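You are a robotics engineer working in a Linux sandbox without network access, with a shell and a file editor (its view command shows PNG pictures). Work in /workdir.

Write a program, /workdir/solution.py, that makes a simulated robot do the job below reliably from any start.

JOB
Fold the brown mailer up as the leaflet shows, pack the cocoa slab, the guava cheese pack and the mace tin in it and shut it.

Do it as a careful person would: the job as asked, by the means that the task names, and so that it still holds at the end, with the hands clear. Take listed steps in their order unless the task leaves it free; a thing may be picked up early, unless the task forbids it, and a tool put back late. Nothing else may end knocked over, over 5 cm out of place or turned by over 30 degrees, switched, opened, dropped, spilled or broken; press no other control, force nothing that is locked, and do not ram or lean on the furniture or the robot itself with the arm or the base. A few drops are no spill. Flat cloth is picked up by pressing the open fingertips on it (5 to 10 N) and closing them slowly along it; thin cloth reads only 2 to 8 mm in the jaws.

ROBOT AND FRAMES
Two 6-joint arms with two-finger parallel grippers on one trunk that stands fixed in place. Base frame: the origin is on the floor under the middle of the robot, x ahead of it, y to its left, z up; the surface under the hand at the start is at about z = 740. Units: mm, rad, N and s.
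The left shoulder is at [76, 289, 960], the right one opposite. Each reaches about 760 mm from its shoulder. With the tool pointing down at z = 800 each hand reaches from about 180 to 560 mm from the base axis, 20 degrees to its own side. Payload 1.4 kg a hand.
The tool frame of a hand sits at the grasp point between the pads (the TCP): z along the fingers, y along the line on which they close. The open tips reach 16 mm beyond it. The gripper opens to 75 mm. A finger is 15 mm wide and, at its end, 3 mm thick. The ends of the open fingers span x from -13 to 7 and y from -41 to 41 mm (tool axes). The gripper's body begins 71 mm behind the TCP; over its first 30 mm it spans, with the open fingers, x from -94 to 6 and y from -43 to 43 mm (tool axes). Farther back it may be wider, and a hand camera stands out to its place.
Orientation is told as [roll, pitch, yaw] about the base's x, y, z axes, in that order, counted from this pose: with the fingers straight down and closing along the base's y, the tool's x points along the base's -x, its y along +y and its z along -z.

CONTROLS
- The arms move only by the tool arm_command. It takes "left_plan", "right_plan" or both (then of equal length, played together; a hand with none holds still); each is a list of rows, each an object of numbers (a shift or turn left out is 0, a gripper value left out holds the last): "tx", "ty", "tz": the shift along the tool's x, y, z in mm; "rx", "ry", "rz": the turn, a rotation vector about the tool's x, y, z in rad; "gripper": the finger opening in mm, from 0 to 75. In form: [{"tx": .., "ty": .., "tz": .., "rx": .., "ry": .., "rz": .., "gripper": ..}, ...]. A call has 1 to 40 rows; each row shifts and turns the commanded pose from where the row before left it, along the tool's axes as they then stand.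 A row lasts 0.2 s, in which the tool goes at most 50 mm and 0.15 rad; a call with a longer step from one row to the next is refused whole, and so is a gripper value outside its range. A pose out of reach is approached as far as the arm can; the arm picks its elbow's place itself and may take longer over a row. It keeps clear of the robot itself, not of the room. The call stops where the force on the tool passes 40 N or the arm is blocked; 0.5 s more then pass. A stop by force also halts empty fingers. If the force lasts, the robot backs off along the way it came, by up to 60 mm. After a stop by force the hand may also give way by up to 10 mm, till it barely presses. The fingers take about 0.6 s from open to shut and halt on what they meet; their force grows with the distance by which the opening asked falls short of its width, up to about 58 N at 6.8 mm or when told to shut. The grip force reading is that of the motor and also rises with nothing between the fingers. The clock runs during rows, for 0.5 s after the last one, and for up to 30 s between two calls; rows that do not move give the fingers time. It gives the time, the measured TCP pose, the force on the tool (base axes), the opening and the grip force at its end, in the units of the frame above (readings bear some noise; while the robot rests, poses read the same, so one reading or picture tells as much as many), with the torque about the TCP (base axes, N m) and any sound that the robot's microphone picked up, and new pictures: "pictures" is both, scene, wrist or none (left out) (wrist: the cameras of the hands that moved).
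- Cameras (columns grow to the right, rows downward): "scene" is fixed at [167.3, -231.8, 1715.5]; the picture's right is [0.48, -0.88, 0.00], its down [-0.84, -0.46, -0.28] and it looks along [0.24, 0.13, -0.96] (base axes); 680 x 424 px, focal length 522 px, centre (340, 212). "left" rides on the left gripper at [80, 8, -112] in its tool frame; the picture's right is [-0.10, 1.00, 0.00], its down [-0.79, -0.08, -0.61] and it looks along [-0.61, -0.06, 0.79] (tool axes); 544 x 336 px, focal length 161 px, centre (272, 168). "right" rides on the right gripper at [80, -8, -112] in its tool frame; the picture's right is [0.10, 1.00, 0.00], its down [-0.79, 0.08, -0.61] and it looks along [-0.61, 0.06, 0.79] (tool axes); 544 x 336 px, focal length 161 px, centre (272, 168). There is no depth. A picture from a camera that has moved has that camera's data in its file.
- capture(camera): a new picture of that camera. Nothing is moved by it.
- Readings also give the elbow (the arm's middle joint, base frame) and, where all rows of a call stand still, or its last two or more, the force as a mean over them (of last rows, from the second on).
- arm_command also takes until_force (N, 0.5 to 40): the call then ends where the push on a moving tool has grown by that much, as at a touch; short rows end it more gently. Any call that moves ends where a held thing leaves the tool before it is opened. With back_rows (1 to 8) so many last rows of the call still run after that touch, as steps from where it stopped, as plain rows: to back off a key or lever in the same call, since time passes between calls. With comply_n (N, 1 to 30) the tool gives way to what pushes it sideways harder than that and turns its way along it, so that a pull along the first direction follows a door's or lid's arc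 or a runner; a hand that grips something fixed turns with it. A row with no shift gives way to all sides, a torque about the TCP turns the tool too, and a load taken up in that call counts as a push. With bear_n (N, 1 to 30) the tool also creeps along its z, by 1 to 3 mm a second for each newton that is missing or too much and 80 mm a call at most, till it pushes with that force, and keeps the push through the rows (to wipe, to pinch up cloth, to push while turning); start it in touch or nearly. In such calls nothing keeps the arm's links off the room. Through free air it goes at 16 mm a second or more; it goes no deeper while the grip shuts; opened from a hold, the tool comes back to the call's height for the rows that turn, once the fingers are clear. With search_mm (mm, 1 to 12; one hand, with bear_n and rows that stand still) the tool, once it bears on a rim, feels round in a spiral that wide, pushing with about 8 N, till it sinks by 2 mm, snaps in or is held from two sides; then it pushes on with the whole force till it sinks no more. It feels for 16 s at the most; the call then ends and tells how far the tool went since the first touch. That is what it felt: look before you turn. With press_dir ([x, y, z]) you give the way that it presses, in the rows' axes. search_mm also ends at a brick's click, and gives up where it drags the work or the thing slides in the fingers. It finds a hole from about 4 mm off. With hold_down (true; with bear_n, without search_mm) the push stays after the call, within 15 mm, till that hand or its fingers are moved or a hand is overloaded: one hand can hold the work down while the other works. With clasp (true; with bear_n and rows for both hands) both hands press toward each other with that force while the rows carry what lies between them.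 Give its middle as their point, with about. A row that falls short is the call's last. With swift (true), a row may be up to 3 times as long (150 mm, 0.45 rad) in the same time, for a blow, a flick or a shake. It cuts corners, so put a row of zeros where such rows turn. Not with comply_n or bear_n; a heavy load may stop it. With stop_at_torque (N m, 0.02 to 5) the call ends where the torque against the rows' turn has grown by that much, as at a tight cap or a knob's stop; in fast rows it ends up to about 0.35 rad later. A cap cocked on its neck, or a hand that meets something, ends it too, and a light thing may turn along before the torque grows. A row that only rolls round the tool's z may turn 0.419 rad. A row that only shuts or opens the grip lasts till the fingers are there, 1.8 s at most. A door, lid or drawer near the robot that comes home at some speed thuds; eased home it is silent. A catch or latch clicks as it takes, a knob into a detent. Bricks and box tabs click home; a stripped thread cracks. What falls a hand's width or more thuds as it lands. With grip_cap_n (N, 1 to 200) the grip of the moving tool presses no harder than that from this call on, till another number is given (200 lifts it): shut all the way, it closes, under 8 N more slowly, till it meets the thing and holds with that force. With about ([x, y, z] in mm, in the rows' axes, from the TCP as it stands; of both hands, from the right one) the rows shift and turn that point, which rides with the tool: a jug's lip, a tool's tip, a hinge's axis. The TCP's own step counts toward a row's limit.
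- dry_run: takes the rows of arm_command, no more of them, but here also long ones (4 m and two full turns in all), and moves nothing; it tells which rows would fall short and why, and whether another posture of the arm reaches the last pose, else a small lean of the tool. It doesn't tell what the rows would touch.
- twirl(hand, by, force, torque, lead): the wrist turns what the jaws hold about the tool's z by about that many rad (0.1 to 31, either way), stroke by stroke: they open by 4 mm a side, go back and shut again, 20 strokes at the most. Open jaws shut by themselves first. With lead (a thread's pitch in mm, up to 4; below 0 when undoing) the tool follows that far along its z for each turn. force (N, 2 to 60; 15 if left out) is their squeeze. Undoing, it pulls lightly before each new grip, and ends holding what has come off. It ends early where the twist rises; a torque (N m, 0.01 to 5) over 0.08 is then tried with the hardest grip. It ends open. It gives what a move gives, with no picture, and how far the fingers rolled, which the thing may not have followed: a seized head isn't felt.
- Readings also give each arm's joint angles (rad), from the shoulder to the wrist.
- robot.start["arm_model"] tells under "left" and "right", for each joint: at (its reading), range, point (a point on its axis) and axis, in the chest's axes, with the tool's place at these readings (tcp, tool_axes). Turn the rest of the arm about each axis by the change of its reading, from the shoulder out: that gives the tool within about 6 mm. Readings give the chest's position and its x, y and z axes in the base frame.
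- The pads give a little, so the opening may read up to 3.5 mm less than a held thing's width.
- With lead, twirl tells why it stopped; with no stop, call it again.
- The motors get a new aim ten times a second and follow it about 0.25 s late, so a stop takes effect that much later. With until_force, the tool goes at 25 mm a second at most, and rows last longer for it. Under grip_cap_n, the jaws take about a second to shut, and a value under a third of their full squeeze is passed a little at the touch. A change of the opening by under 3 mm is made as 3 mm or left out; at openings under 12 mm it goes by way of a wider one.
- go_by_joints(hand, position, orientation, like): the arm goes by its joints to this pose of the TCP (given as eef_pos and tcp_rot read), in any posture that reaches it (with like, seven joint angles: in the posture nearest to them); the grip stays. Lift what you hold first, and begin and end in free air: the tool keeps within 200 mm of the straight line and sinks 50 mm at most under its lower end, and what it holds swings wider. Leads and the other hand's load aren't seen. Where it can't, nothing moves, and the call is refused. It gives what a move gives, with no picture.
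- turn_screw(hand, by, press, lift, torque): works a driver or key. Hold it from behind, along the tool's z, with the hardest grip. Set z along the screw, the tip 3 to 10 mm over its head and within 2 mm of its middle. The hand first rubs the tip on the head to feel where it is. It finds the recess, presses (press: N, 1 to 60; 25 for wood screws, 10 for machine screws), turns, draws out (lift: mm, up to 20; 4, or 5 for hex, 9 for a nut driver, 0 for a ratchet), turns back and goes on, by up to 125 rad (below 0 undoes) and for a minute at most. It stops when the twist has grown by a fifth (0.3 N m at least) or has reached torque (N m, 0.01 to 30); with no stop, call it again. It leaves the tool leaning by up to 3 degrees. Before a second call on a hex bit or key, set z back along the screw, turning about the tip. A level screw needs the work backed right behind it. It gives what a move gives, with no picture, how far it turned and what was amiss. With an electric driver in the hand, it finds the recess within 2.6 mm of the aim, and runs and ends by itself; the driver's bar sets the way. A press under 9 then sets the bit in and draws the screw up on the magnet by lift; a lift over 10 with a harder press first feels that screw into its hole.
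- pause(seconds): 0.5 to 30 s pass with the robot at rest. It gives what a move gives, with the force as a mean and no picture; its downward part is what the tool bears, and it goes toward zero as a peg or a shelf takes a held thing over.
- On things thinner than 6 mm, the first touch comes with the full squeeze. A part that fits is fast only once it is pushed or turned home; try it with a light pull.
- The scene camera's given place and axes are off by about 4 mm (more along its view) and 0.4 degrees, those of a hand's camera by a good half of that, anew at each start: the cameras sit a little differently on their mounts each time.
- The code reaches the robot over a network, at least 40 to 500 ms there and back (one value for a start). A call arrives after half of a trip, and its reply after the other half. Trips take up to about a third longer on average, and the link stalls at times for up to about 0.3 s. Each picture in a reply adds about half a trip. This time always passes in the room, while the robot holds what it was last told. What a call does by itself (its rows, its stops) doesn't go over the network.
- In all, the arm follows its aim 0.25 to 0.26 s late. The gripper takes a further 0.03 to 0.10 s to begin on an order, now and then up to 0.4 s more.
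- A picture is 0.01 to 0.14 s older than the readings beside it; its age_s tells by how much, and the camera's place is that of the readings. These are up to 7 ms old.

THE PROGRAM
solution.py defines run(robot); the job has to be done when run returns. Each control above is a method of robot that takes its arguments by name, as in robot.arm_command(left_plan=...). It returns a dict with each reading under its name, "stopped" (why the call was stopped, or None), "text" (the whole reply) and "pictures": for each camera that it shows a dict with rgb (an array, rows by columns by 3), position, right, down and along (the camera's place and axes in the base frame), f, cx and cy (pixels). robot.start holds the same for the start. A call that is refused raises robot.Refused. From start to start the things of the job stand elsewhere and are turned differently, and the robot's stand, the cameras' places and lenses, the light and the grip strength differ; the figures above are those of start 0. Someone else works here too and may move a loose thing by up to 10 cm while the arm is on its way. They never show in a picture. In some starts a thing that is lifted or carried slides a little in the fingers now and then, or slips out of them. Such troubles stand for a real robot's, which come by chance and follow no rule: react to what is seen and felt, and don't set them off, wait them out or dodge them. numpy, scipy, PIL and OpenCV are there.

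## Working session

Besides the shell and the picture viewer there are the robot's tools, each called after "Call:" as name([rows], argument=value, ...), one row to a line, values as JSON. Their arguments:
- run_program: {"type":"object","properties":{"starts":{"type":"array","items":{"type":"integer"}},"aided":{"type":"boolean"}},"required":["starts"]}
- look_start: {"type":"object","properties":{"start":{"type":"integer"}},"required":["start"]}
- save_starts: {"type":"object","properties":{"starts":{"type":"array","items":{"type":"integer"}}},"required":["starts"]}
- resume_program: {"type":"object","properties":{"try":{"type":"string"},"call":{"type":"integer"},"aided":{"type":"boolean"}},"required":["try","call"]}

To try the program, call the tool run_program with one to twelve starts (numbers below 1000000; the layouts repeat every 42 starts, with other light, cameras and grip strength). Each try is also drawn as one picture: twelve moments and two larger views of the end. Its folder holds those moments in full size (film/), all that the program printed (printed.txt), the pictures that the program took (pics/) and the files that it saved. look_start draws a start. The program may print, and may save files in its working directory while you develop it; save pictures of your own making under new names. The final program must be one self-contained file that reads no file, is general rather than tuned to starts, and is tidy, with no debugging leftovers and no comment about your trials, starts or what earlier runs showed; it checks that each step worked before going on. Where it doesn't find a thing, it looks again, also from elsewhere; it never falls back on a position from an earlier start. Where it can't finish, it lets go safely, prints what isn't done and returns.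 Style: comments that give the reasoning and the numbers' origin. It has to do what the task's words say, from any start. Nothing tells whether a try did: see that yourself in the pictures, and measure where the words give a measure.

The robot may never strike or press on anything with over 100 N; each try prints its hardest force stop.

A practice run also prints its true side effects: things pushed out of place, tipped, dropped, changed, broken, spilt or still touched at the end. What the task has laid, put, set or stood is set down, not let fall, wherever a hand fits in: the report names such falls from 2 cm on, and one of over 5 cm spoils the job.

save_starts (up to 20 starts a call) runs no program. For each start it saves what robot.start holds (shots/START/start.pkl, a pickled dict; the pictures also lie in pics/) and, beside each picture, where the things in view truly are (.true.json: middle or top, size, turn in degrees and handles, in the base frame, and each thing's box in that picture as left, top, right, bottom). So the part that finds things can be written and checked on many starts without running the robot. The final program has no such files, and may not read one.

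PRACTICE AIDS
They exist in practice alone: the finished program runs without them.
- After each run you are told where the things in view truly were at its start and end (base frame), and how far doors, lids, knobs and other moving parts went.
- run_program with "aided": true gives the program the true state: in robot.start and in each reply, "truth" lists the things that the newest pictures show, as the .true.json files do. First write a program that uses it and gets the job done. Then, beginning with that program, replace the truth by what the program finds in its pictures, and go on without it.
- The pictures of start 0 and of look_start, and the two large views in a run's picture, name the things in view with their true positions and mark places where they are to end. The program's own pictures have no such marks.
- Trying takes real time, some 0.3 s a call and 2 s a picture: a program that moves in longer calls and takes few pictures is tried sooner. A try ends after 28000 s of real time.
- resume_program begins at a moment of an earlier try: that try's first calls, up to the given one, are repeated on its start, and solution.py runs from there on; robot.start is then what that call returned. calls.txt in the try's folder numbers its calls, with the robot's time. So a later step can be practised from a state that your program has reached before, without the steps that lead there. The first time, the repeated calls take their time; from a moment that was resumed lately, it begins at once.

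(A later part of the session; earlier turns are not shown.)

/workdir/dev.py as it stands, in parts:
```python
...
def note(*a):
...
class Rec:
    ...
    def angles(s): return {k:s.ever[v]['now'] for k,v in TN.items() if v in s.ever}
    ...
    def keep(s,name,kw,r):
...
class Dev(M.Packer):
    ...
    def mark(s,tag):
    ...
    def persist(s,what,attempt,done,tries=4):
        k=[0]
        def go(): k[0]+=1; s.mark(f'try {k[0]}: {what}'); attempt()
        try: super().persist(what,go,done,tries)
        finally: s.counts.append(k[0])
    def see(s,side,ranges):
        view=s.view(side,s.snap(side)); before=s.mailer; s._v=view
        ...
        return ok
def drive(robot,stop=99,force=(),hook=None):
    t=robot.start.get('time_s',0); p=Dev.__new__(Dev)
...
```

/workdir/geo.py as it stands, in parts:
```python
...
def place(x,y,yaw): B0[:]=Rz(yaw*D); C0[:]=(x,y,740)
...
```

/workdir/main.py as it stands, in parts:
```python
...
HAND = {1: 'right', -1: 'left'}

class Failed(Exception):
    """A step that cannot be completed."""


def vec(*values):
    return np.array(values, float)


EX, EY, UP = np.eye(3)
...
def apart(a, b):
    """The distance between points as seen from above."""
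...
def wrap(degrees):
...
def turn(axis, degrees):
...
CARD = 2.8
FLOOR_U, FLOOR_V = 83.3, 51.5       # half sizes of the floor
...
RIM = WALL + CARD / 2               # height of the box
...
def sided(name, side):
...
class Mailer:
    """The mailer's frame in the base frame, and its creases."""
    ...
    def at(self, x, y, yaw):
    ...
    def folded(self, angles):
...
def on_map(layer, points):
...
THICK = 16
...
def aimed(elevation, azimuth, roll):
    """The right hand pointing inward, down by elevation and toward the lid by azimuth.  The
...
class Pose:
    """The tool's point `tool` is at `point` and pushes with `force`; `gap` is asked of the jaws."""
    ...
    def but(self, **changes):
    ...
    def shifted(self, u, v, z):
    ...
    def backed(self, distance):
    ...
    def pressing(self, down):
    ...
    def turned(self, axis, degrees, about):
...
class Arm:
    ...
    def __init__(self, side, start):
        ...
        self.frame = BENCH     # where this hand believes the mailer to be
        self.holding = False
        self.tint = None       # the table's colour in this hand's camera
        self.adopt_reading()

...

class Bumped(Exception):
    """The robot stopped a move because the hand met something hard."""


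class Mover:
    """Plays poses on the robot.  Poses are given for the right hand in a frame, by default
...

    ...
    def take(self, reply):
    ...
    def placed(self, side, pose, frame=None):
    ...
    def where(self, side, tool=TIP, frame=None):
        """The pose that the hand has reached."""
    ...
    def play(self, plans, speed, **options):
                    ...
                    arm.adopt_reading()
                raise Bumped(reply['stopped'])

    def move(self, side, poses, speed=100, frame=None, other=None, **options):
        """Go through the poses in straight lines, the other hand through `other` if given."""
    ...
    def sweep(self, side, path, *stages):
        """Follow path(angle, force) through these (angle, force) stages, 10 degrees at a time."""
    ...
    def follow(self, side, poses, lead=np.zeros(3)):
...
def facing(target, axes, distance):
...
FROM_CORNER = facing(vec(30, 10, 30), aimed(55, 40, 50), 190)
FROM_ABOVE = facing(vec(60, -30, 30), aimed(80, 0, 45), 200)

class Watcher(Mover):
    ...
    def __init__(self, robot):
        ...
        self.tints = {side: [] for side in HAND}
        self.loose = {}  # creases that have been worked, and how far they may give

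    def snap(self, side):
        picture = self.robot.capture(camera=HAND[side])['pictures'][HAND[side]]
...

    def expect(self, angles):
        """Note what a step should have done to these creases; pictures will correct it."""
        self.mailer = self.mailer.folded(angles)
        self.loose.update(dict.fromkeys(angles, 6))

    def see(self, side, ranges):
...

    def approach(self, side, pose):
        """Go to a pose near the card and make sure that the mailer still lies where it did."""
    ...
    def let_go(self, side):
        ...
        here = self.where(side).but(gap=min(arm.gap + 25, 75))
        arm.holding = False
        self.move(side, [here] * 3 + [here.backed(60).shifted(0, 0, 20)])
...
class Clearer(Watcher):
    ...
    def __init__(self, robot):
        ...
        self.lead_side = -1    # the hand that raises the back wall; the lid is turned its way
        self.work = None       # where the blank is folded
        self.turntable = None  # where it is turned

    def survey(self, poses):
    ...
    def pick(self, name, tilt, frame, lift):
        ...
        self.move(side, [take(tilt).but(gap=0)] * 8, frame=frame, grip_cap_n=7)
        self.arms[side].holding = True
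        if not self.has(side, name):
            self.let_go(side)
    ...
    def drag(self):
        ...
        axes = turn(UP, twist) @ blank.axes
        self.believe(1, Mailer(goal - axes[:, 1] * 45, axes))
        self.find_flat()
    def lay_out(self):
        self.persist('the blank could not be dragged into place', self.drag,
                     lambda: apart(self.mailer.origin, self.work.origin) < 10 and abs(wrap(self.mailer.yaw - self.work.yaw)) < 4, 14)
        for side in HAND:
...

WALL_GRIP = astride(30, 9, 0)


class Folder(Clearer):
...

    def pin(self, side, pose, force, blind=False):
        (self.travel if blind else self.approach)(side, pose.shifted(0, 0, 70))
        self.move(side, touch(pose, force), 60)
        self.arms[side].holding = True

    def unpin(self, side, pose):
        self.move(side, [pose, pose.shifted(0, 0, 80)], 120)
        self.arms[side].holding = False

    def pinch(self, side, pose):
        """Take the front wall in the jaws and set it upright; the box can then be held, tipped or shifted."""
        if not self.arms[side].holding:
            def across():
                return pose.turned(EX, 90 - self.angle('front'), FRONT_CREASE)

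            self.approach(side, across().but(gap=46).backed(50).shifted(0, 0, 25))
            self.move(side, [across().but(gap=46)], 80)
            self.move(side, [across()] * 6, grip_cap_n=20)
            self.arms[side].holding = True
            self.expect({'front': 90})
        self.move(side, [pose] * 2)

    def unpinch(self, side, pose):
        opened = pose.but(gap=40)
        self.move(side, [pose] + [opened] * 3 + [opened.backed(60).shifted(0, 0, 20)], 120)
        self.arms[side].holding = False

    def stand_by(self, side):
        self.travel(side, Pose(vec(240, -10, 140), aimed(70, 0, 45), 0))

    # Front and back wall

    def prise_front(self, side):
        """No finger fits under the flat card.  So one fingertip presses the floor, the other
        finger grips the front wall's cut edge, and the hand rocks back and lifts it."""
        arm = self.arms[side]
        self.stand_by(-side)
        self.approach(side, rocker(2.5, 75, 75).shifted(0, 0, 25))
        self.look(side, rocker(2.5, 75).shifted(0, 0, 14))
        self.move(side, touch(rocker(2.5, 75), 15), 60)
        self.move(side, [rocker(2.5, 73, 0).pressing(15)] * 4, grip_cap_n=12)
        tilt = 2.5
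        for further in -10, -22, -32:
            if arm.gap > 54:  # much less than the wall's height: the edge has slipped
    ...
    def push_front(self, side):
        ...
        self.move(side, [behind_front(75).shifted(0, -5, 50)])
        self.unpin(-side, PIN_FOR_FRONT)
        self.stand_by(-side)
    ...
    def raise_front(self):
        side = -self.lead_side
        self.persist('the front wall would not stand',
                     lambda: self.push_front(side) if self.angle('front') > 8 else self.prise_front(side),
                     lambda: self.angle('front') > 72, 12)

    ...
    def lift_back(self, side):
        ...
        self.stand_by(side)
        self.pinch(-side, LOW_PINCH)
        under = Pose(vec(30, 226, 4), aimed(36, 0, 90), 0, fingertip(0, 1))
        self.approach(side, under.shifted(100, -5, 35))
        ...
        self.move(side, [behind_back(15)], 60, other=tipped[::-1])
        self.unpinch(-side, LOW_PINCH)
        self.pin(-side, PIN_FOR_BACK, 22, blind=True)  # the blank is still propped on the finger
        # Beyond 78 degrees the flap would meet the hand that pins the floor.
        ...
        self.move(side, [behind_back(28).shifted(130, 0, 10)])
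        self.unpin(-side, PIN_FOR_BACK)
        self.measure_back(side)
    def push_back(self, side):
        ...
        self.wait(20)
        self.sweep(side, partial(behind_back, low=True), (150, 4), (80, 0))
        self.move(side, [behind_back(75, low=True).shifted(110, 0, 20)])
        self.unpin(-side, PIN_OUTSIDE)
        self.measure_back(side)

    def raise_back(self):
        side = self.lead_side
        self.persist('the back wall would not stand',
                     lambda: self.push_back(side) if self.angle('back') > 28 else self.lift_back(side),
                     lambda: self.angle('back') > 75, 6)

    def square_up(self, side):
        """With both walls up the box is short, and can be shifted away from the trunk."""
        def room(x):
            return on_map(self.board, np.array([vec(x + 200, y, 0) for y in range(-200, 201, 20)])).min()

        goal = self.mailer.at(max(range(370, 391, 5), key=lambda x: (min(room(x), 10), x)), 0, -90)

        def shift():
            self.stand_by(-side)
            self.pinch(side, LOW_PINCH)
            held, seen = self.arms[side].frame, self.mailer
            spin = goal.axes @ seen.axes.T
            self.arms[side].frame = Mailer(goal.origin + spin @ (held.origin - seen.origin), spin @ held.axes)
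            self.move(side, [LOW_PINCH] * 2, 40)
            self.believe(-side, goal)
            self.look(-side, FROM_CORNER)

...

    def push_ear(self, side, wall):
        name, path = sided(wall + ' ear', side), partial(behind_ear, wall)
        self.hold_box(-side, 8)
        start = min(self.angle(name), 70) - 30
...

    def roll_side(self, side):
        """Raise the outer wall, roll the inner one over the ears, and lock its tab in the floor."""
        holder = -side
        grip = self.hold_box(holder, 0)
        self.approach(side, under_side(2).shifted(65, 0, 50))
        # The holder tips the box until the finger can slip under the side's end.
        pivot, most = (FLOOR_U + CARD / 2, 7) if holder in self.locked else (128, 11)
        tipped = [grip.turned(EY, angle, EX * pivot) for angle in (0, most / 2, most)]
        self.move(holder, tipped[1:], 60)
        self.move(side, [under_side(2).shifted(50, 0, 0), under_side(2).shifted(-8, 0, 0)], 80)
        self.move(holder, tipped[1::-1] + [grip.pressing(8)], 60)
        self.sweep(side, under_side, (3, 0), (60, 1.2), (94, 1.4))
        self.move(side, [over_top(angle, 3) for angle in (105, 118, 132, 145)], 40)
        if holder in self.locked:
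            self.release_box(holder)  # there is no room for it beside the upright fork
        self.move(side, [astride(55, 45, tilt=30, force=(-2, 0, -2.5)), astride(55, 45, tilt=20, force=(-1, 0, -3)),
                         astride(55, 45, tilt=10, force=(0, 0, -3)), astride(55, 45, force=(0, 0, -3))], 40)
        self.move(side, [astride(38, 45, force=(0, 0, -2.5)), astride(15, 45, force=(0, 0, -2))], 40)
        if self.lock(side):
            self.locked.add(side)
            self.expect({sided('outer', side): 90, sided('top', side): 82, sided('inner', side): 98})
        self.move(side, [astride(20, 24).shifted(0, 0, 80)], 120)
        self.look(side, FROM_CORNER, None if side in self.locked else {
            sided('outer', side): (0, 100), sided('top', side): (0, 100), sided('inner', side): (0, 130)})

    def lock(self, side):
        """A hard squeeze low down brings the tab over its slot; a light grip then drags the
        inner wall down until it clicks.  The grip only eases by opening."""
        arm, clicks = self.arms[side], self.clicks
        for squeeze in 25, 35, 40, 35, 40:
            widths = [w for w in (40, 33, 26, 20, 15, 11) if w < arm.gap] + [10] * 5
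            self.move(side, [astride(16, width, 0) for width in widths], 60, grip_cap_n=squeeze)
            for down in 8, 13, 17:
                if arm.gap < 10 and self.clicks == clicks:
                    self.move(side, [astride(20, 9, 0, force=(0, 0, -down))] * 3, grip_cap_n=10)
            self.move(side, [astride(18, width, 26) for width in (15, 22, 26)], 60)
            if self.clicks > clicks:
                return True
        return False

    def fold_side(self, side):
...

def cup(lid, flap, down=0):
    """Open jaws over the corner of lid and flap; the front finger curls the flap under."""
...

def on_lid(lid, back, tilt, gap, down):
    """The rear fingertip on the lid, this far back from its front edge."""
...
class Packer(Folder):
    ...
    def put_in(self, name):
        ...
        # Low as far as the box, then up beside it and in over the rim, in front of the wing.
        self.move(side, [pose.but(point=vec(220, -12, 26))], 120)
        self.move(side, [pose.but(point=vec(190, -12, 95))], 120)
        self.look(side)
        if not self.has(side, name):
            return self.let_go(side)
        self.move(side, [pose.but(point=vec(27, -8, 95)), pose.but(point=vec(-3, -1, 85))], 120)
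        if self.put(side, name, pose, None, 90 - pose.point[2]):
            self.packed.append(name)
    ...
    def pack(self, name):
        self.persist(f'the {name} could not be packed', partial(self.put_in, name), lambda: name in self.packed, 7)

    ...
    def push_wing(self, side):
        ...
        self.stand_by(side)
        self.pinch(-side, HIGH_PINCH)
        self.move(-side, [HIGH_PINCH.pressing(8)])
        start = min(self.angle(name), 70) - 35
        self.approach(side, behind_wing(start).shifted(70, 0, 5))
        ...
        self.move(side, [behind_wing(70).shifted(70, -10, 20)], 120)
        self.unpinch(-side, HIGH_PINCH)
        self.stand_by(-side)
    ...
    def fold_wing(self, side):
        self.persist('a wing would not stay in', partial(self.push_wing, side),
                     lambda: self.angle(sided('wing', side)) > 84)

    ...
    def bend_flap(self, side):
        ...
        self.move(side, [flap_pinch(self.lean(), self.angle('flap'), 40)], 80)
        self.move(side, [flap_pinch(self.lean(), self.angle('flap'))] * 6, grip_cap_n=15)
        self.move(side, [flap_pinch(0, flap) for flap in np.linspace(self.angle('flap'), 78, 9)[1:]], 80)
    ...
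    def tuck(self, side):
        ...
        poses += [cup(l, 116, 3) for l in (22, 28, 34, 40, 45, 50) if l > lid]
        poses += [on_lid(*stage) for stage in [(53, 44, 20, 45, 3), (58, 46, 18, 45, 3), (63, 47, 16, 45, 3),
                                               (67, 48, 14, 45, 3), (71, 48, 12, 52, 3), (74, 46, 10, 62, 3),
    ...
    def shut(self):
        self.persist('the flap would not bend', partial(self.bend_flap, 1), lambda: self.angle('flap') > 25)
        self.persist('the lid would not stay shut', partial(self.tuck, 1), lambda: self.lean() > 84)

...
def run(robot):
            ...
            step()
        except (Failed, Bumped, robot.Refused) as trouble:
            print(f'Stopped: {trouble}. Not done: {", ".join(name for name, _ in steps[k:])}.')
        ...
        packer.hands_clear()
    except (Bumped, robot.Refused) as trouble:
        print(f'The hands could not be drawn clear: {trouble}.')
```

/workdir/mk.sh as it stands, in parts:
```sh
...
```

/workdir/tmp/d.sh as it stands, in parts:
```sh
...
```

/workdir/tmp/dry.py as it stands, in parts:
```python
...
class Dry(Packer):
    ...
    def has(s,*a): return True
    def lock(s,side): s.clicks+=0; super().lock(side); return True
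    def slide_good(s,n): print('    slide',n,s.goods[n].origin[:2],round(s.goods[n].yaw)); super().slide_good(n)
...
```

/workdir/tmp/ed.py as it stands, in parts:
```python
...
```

```bash
cd /workdir
python3 - <<'E'
import sys; sys.path.insert(0,'tmp')
from ed import *
sub('10_','''class Failed(Exception):
    """A step that cannot be completed."""
''','''class Failed(Exception):
    """A step that cannot be completed."""


class Mishap(Exception):
    """A bump, a slip or a missed grip: the attempt is given up, and the step is tried again."""
''')
cut('50_','class Bumped','class Mover','')
sub('50_','raise Bumped(','raise Mishap(')
sub('40_',"self.holding = False\n        self.tint = None       # the table's colour in this hand's camera\n","self.holding = None    # the pose with which it holds something\n")
cut('60_','    def approach(self',None,'''    def astray(self, distance=45, angle=14):
        """Whether the mailer lies too far from its work place."""
        return apart(self.mailer.origin, self.work.origin) > distance or abs(wrap(self.mailer.yaw - self.work.yaw)) > angle

    def approach(self, side, pose, anywhere=False):
        """Go to a pose near the card and make sure that the mailer still lies where it did."""
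        for _ in range(4):
            self.look(side, pose)
            if self.astray() and not anywhere:
                raise Mishap('the mailer has been shifted')
            if np.linalg.norm(self.arms[side].goal.tcp - self.placed(side, pose).tcp) < 12:
                return
        raise Mishap('the hand does not get to the mailer')

    def let_go(self, side):
        """Ease off, open the jaws a little and draw the hand back along its fingers."""
        arm = self.arms[side]
        here = self.where(side)
        opened = here.but(gap=min(arm.gap + 25, 75))
        arm.holding = None
        self.move(side, [here] + [opened] * 3 + [opened.backed(60).shifted(0, 0, 20)])

    def persist(self, what, attempt, done, tries=4):
        """Repeat an attempt until it has worked.  After a mishap both hands start afresh."""
        for _ in range(tries):
            if done():
                return
            try:
                attempt()
            except Mishap:
                for side in HAND:
                    self.let_go(side)
        if not done():
            raise Failed(what)


''')
sub('60_',"        self.loose = {}  # creases that have been worked, and how far they may give\n","        self.loose = {}   # creases that have been worked, and how far they may give\n        self.work = None  # where the mailer is to lie while it is folded\n",
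'''    def expect(self, angles):
        """Note what a step should have done to these creases; pictures will correct it."""
        self.mailer = self.mailer.folded(angles)
        self.loose.update(dict.fromkeys(angles, 6))
''','''    def expect(self, angles, give=6):
        """Note what a step should have done to these creases; pictures may correct it by about give."""
        self.mailer = self.mailer.folded(angles)
        self.loose.update(dict.fromkeys(angles, give))
''')
sub('70_',"        self.work = None       # where the blank is folded\n        self.turntable = None  # where it is turned\n","        self.turntable = None  # where the blank is turned\n",
"        self.arms[side].holding = True\n        if not self.has","        self.arms[side].holding = take(tilt)\n        if not self.has","arm.holding = False","arm.holding = None",
"self.believe(1, Mailer(goal - axes[:, 1] * 45, axes))","self.believe(1, replace(blank, origin=goal - axes[:, 1] * 45, axes=axes))",
"""self.drag,
                     lambda: apart(self.mailer.origin, self.work.origin) < 10 and abs(wrap(self.mailer.yaw - self.work.yaw)) < 4, 14)""","self.drag, lambda: not self.astray(10, 4), 14)")
sub('80_',"WALL_GRIP = astride(30, 9, 0)\n","""WALL_GRIP = astride(30, 9, 0)
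ON_RIDGE = Pose(vec(78, -10, RIM + 2), aimed(88, 0, 0), 0)
""")
cut('80_','    def pin(self','    def stand_by','''    def pin(self, side, pose, force, blind=False):
        (self.travel if blind else self.approach)(side, pose.shifted(0, 0, 70))
        self.arms[side].holding = pose
        self.move(side, touch(pose, force), 60)

    def unpin(self, side):
        arm = self.arms[side]
        self.move(side, [arm.holding, arm.holding.shifted(0, 0, 80)], 120)
        arm.holding = None

    def shut_on(self, side, poses, width, force):
        """Shut the jaws during these poses, and make sure that they hold card of this width."""
        self.move(side, poses, grip_cap_n=force)
        if abs(self.arms[side].gap - width) > 1.8:
            raise Mishap('the jaws missed the card')

    def hold(self, side, grip, down=0):
        """Hold the box by its front wall or by a locked side wall, and bring it back to its
        work place if it has strayed.  The jaws also set the front wall upright."""
        arm = self.arms[side]
        if arm.holding and arm.gap < 1:
            self.let_go(side)
        if not arm.holding and grip is WALL_GRIP:
            self.approach(side, grip.but(gap=40).shifted(0, 0, 60), anywhere=True)
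            self.move(side, [grip.but(gap=40)], 80)
            self.shut_on(side, [grip] * 7, 9, 20)
        elif not arm.holding:
            def across():
                return grip.turned(EX, 90 - self.angle('front'), FRONT_CREASE)

            self.approach(side, across().but(gap=46).backed(50).shifted(0, 0, 25), anywhere=True)
            self.move(side, [across().but(gap=46)], 80)
            self.shut_on(side, [across()] * 7, CARD, 20)
            self.expect({'front': 90}, 3)
        arm.holding = grip
        if self.astray(14, 4):
            spin = self.work.axes @ self.mailer.axes.T
            arm.frame = Mailer(self.work.origin + spin @ (arm.frame.origin - self.mailer.origin), spin @ arm.frame.axes)
            self.move(side, [grip] * 2, 40)
            self.believe(-side, self.mailer.at(*self.work.origin[:2], self.work.yaw))
        self.move(side, [grip.pressing(down)] * 2)

    def release(self, side):
        arm = self.arms[side]
        if arm.holding:
            opened = arm.holding.but(gap=40)
            way = ([opened.shifted(0, 0, 60), opened.shifted(90, 0, 70)] if arm.holding is WALL_GRIP
                   else [opened.backed(60).shifted(0, 0, 20)])
            self.move(side, [arm.holding] + [opened] * 3 + way, 120)
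            arm.holding = None

    def grip_of(self, side):
        """How this hand can hold the box as far as it is folded."""
        return HIGH_PINCH if len(self.locked) == 2 else WALL_GRIP if side in self.locked else LOW_PINCH

    def bring_back(self):
        """Return a mailer that has strayed to its work place."""
        if self.angle('front') < 60:
            return self.drag()
        side = next(iter(self.locked)) if len(self.locked) == 1 else self.hand_for(self.mailer)
        self.release(-side)
        self.stand_by(-side)
        self.hold(side, self.grip_of(side))
        self.release(side)
        self.look(side, FROM_CORNER)

    def insist(self, what, attempt, done, tries=6):
        """Persist with a step that needs the mailer at its work place."""
        self.persist(what, lambda: self.bring_back() if self.astray() else attempt(), done, tries)

''')
sub('80_',"for further in -10, -22, -32:","for further in -10, -24:",
"self.unpin(-side, PIN_FOR_FRONT)","self.unpin(-side)","self.unpin(-side, PIN_FOR_BACK)","self.unpin(-side)",
"        self.unpin(-side, PIN_OUTSIDE)\n","        self.unpin(-side)\n        self.expect({'back ear+': -13, 'back ear-': -13})\n",
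"""self.persist('the front wall would not stand',
                     lambda: self.push_front(side) if self.angle('front') > 8 else self.prise_front(side),
                     lambda""","""self.insist('the front wall would not stand',
                    lambda: self.push_front(side) if self.angle('front') > 8 else self.prise_front(side),
                    lambda""",
"""self.persist('the back wall would not stand',
                     lambda: self.push_back(side) if self.angle('back') > 28 else self.lift_back(side),
                     lambda: self.angle('back') > 75, 6)""","""self.insist('the back wall would not stand',
                    lambda: self.push_back(side) if self.angle('back') > 28 else self.lift_back(side),
                    lambda: self.angle('back') > 75, 8)""",
"self.pinch(-side, LOW_PINCH)\n        under","self.hold(-side, LOW_PINCH)\n        under","self.unpinch(-side, LOW_PINCH)\n        self.pin","self.release(-side)\n        self.pin")
cut('80_','    def square_up','    def push_ear','''    def square_up(self, side):
        """With both walls up the box is short, and can be shifted away from the trunk."""
        def room(x):
            return on_map(self.board, np.array([vec(x + 200, y, 0) for y in range(-200, 201, 20)])).min()

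        def shift():
            self.stand_by(-side)
            self.hold(side, LOW_PINCH)
            self.look(-side, FROM_CORNER)

        self.work = self.mailer.at(max(range(370, 391, 5), key=lambda x: (min(room(x), 10), x)), 0, -90)
        self.persist('the box could not be set square', shift, lambda: not self.astray(14, 5))

    # Ears and side walls

''')
sub('80_',"""partial(behind_ear, wall)
        self.hold_box(-side, 8)""","""partial(behind_ear, wall)
        self.hold(-side, self.grip_of(-side), 8)""","""low=True)
        self.hold_box(-side, 8)""","""low=True)
        self.hold(-side, self.grip_of(-side), 8)""")
cut('80_','    def roll_side',None,'''    def roll_side(self, side):
        """Raise the outer wall and roll the inner one over the ears, into the fork of the jaws."""
        holder, grip = -side, self.grip_of(-side)
        self.hold(holder, grip)
        self.approach(side, under_side(2).shifted(65, 0, 50))
        # The holder tips the box until the finger can slip under the side's end.
        pivot, most = (FLOOR_U + CARD / 2, 7) if holder in self.locked else (128, 11)
        tipped = [grip.turned(EY, angle, EX * pivot) for angle in (0, most / 2, most)]
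        self.move(holder, tipped[1:], 60)
        self.move(side, [under_side(2).shifted(50, 0, 0), under_side(2).shifted(-8, 0, 0)], 80)
        self.move(holder, tipped[1::-1] + [grip.pressing(8)], 60)
        self.sweep(side, under_side, (3, 0), (60, 1.2), (94, 1.4))
        self.move(side, [over_top(angle, 3) for angle in (105, 118, 132, 145)], 40)
        if holder in self.locked:
            self.release(holder)  # there is no room for it beside the upright fork
        self.move(side, [astride(55, 45, tilt=30, force=(-2, 0, -2.5)), astride(55, 45, tilt=20, force=(-1, 0, -3)),
                         astride(55, 45, tilt=10, force=(0, 0, -3)), astride(55, 45, force=(0, 0, -3))], 40)
        self.move(side, [astride(38, 45, force=(0, 0, -2.5)), astride(15, 45, force=(0, 0, -2))], 40)

    def squeeze_side(self, side):
        """A hard squeeze low down brings the tab over its slot, and a pull downward sets it in,
        after which the wall stands by itself.  False if there is no double wall in the jaws."""
        arm = self.arms[side]
        for squeeze in 28, 36, 42, 42:
            widths = [w for w in (40, 33, 26, 20, 15, 11) if w < arm.gap] + [10] * 5
            self.move(side, [astride(16, width, 0) for width in widths], 60, grip_cap_n=squeeze)
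            width = arm.gap
            if 7 < width < 10:
                self.move(side, [astride(20, 9, 0, force=(0, 0, -down)) for down in (8, 13, 17) for _ in range(3)])
            self.move(side, [astride(18, 9, 0)] + [astride(18, width, 26) for width in (15, 22, 26)], 60)
            if width < 10:
                return width > 7
        return False

    def lock_side(self, side):
        """One try at rolling a side wall in and pressing its ridge until the tab clicks."""
        creases, clicks = [sided(name, side) for name in ('outer', 'top', 'inner')], self.clicks
        if self.angle(creases[0]) > 75:
            self.approach(side, WALL_GRIP.but(gap=45).shifted(0, 0, 60))
            self.move(side, [astride(16, 20, 45)], 80)
        else:
            self.roll_side(side)
        standing = self.squeeze_side(side)
        self.move(side, [astride(20, 24).shifted(0, 0, 80)], 120)
        if not standing:
            return self.look(side, FROM_CORNER, dict(zip(creases, [(0, 100), (0, 100), (0, 130)])))
        ears = [sided(wall + ' ear', side) for wall in ('front', 'back')]
        self.expect({**dict.fromkeys(ears + ['front', 'back'], 89), **dict(zip(creases, (90, 80, 100)))}, .5)
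        self.approach(side, ON_RIDGE.shifted(0, 0, 45), anywhere=True)
        self.move(side, touch(ON_RIDGE, 20) + [ON_RIDGE.pressing(20)] * 4, 60)
        self.move(side, [ON_RIDGE, ON_RIDGE.shifted(0, 0, 40)], 80)
        if self.clicks > clicks:
            self.locked.add(side)
            self.expect(dict(zip(creases, (90, 90, 90))), .5)

    def fold_side(self, side):
        for wall in ('front', 'back') if self.locked else ('back', 'front'):
            self.insist(f'a {wall} ear would not stay in', partial(self.push_ear, side, wall),
                        lambda: self.angle(sided(wall + ' ear', side)) > 72)
        if not self.locked:
            self.insist('the back wall would not stay upright', partial(self.right_back, side),
                        lambda: self.angle('back') > 82)
        self.insist('a side wall would not lock', partial(self.lock_side, side), lambda: side in self.locked)
        self.release(-side)


''')
sub('90_',"""        self.stand_by(-side)
        if not self.pick(name, *grip, 22):
            return
        pose = take(self.PACKING_TILT, CARD + THICK * len(self.packed) + 1).shifted(0, -1, 0).but(gap=None)
""","""        self.travel(-side, FROM_AFAR)
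        if not self.pick(name, *grip, 22):
            return
        level = take(self.PACKING_TILT, CARD + THICK * len(self.packed) + 3).but(gap=None)
        pose = level.turned(EX, 10, UP * RIM)  # leaning, so that the wrist clears the flap
""","""        self.move(side, [pose.but(point=vec(220, -12, 26))], 120)
        self.move(side, [pose.but(point=vec(190, -12, 95))], 120)
        self.look(side)
        if not self.has(side, name):
            return self.let_go(side)
        self.move(side, [pose.but(point=vec(27, -8, 95)), pose.but(point=vec(-3, -1, 85))], 120)
""","""        self.move(side, [level.but(point=vec(220, -12, 26))], 120)
        self.look(-side)
        self.arms[side].frame = self.mailer
        if not self.has(side, name):
            return self.let_go(side)
        self.move(side, [pose.but(point=vec(u, v, z)) for u, v, z in
                         [(175, -12, 28), (160, -12, 88), (27, -6, 88), (-3, 0, 82)]], 120)
""","self.persist(f'the {name} could not be packed'","self.insist(f'the {name} could not be packed'",
"""        self.pinch(-side, HIGH_PINCH)
        self.move(-side, [HIGH_PINCH.pressing(8)])
""","        self.hold(-side, HIGH_PINCH, 8)\n","self.unpinch(-side, HIGH_PINCH)","self.release(-side)",
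"""self.persist('a wing would not stay in', partial(self.push_wing, side),
                     lambda""","""self.insist('a wing would not stay in', partial(self.push_wing, side),
                    lambda""",
"self.move(side, [flap_pinch(self.lean(), self.angle('flap'))] * 6, grip_cap_n=15)","self.shut_on(side, [flap_pinch(self.lean(), self.angle('flap'))] * 7, CARD, 15)",
"self.persist('the flap would not bend'","self.insist('the flap would not bend'","self.persist('the lid would not stay shut'","self.insist('the lid would not stay shut'")
cut('90_','def cup(','def on_lid','''def cup(lid, flap, gap=44, down=3):
    """Open jaws over the corner of lid and flap; the front finger curls the flap under."""
    crease, _, along = lid_and_flap(lid, flap)
    point = crease + along * np.interp(lid, [0, 9, 56], [47, 43, 40]) + np.cross(along, EX) * CARD / 2 + 15 * EX
    axes = turn(EY, np.interp(lid, [0, 56], [32, 15])) @ straddle(np.interp(lid, [0, 9, 20, 38, 56], [15, 2, 7, 8, 22]))
    return Pose(point, axes, gap, fingertip(gap, 1), -UP * down)


''')
cut('90_',"        self.stand_by(-side)\n        lid, flap = max","        poses += [on_lid","""        self.travel(-side, FROM_AFAR)
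        lid, flap = max(self.lean(), 0), self.angle('flap')
        self.approach(side, cup(lid, flap - 8, 70, 0).shifted(90, -10, 25))
        self.move(side, [cup(lid, flap - 8, 70, 0).shifted(0, -8, 12)], 120)
        # The jaws stay wide until the rear finger has passed down behind the lid.
        stages = [(0, 38, 70, 0), (3, 50, 70, 1), (6, 62, 70, 2), (8, 75, 70, 2.5), (9, 90, 70, 3), (9, 100, 70, 3),
                  (9, 101, 58, 3), (10, 103, 48, 3), (13, 110, 45, 3), (17, 116, 44, 3)]
        poses = [cup(max(lid, l), f, gap, down) for l, f, gap, down in stages if f > flap - 5]
        poses += [cup(l, 116) for l in (22, 28, 34, 40, 45, 50) if l > lid]
""")
sub('60_',"FROM_ABOVE =","FROM_AFAR = facing(vec(30, 10, 70), aimed(35, 0, 90), 200)\nFROM_ABOVE =")
sub('99_',"except (Failed, Bumped, robot.Refused)","except (Failed, Mishap, robot.Refused)","except (Bumped, robot.Refused)","except (Mishap, robot.Refused)")
sub('tmp/dry.py',"    def lock(s,side): s.clicks+=0; super().lock(side); return True","    def squeeze_side(s,side): super().squeeze_side(side); s.clicks+=1; return True\n    def shut_on(s,side,poses,w,f): s.move(side,poses); s.arms[side].gap=w")
sub('dev.py',"def go(): k[0]+=1; s.mark(f'try {k[0]}: {what}'); attempt()","""def go():
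            k[0]+=1; s.mark(f'try {k[0]}: {what}')
            try: attempt()
            except M.Mishap as e: note(f'  {s.robot.n} MISHAP',str(e)[:60]); print('  ',s.robot.n,'MISHAP',str(e)[:40]); raise""")
E
./mk.sh; grep -n "Bumped\|holding = True\|holding = False\|hold_box\|release_box\|unpinch\|self.pinch" main.py; python3 tmp/dry.py 34 2>&1 | cut -c1-170 | tail -32
```

```text
clearing the table 0.0
laying the blank out 19.6
the front wall 71.60000000000001
the back wall 108.60000000000001
setting the box square 166.8
the first side 176.8
the second side 244.4
packing the cocoa slab 316.0
packing the guava cheese pack 338.20000000000005
packing the mace tin 355.6
the right wing 376.40000000000003
the left wing 400.20000000000005
shutting the lid 422.6
```

```bash
cd /workdir && python3 - <<'E'
import sys; sys.path.insert(0,'tmp')
from ed import *
sub('dev.py',"def drive(","""    def follow(s,side,poses,lead=np.zeros(3)):
        for pose in poses:
            lead=super().follow(side,[pose],lead); keep=s.mailer,[a.frame for a in s.arms.values()]
            T=s.robot.angles(); s.mailer=s.mailer.folded({k:T[k] for k in('lid','flap')})
            s.see(-side,{'lid':(T['lid']-15,T['lid']+25),'flap':(T['flap']-30,T['flap']+30)})
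            s.mailer=keep[0]
            for a,f in zip(s.arms.values(),keep[1]): a.frame=f
        return lead
def drive(""")
E
```

```text
(no output)
```

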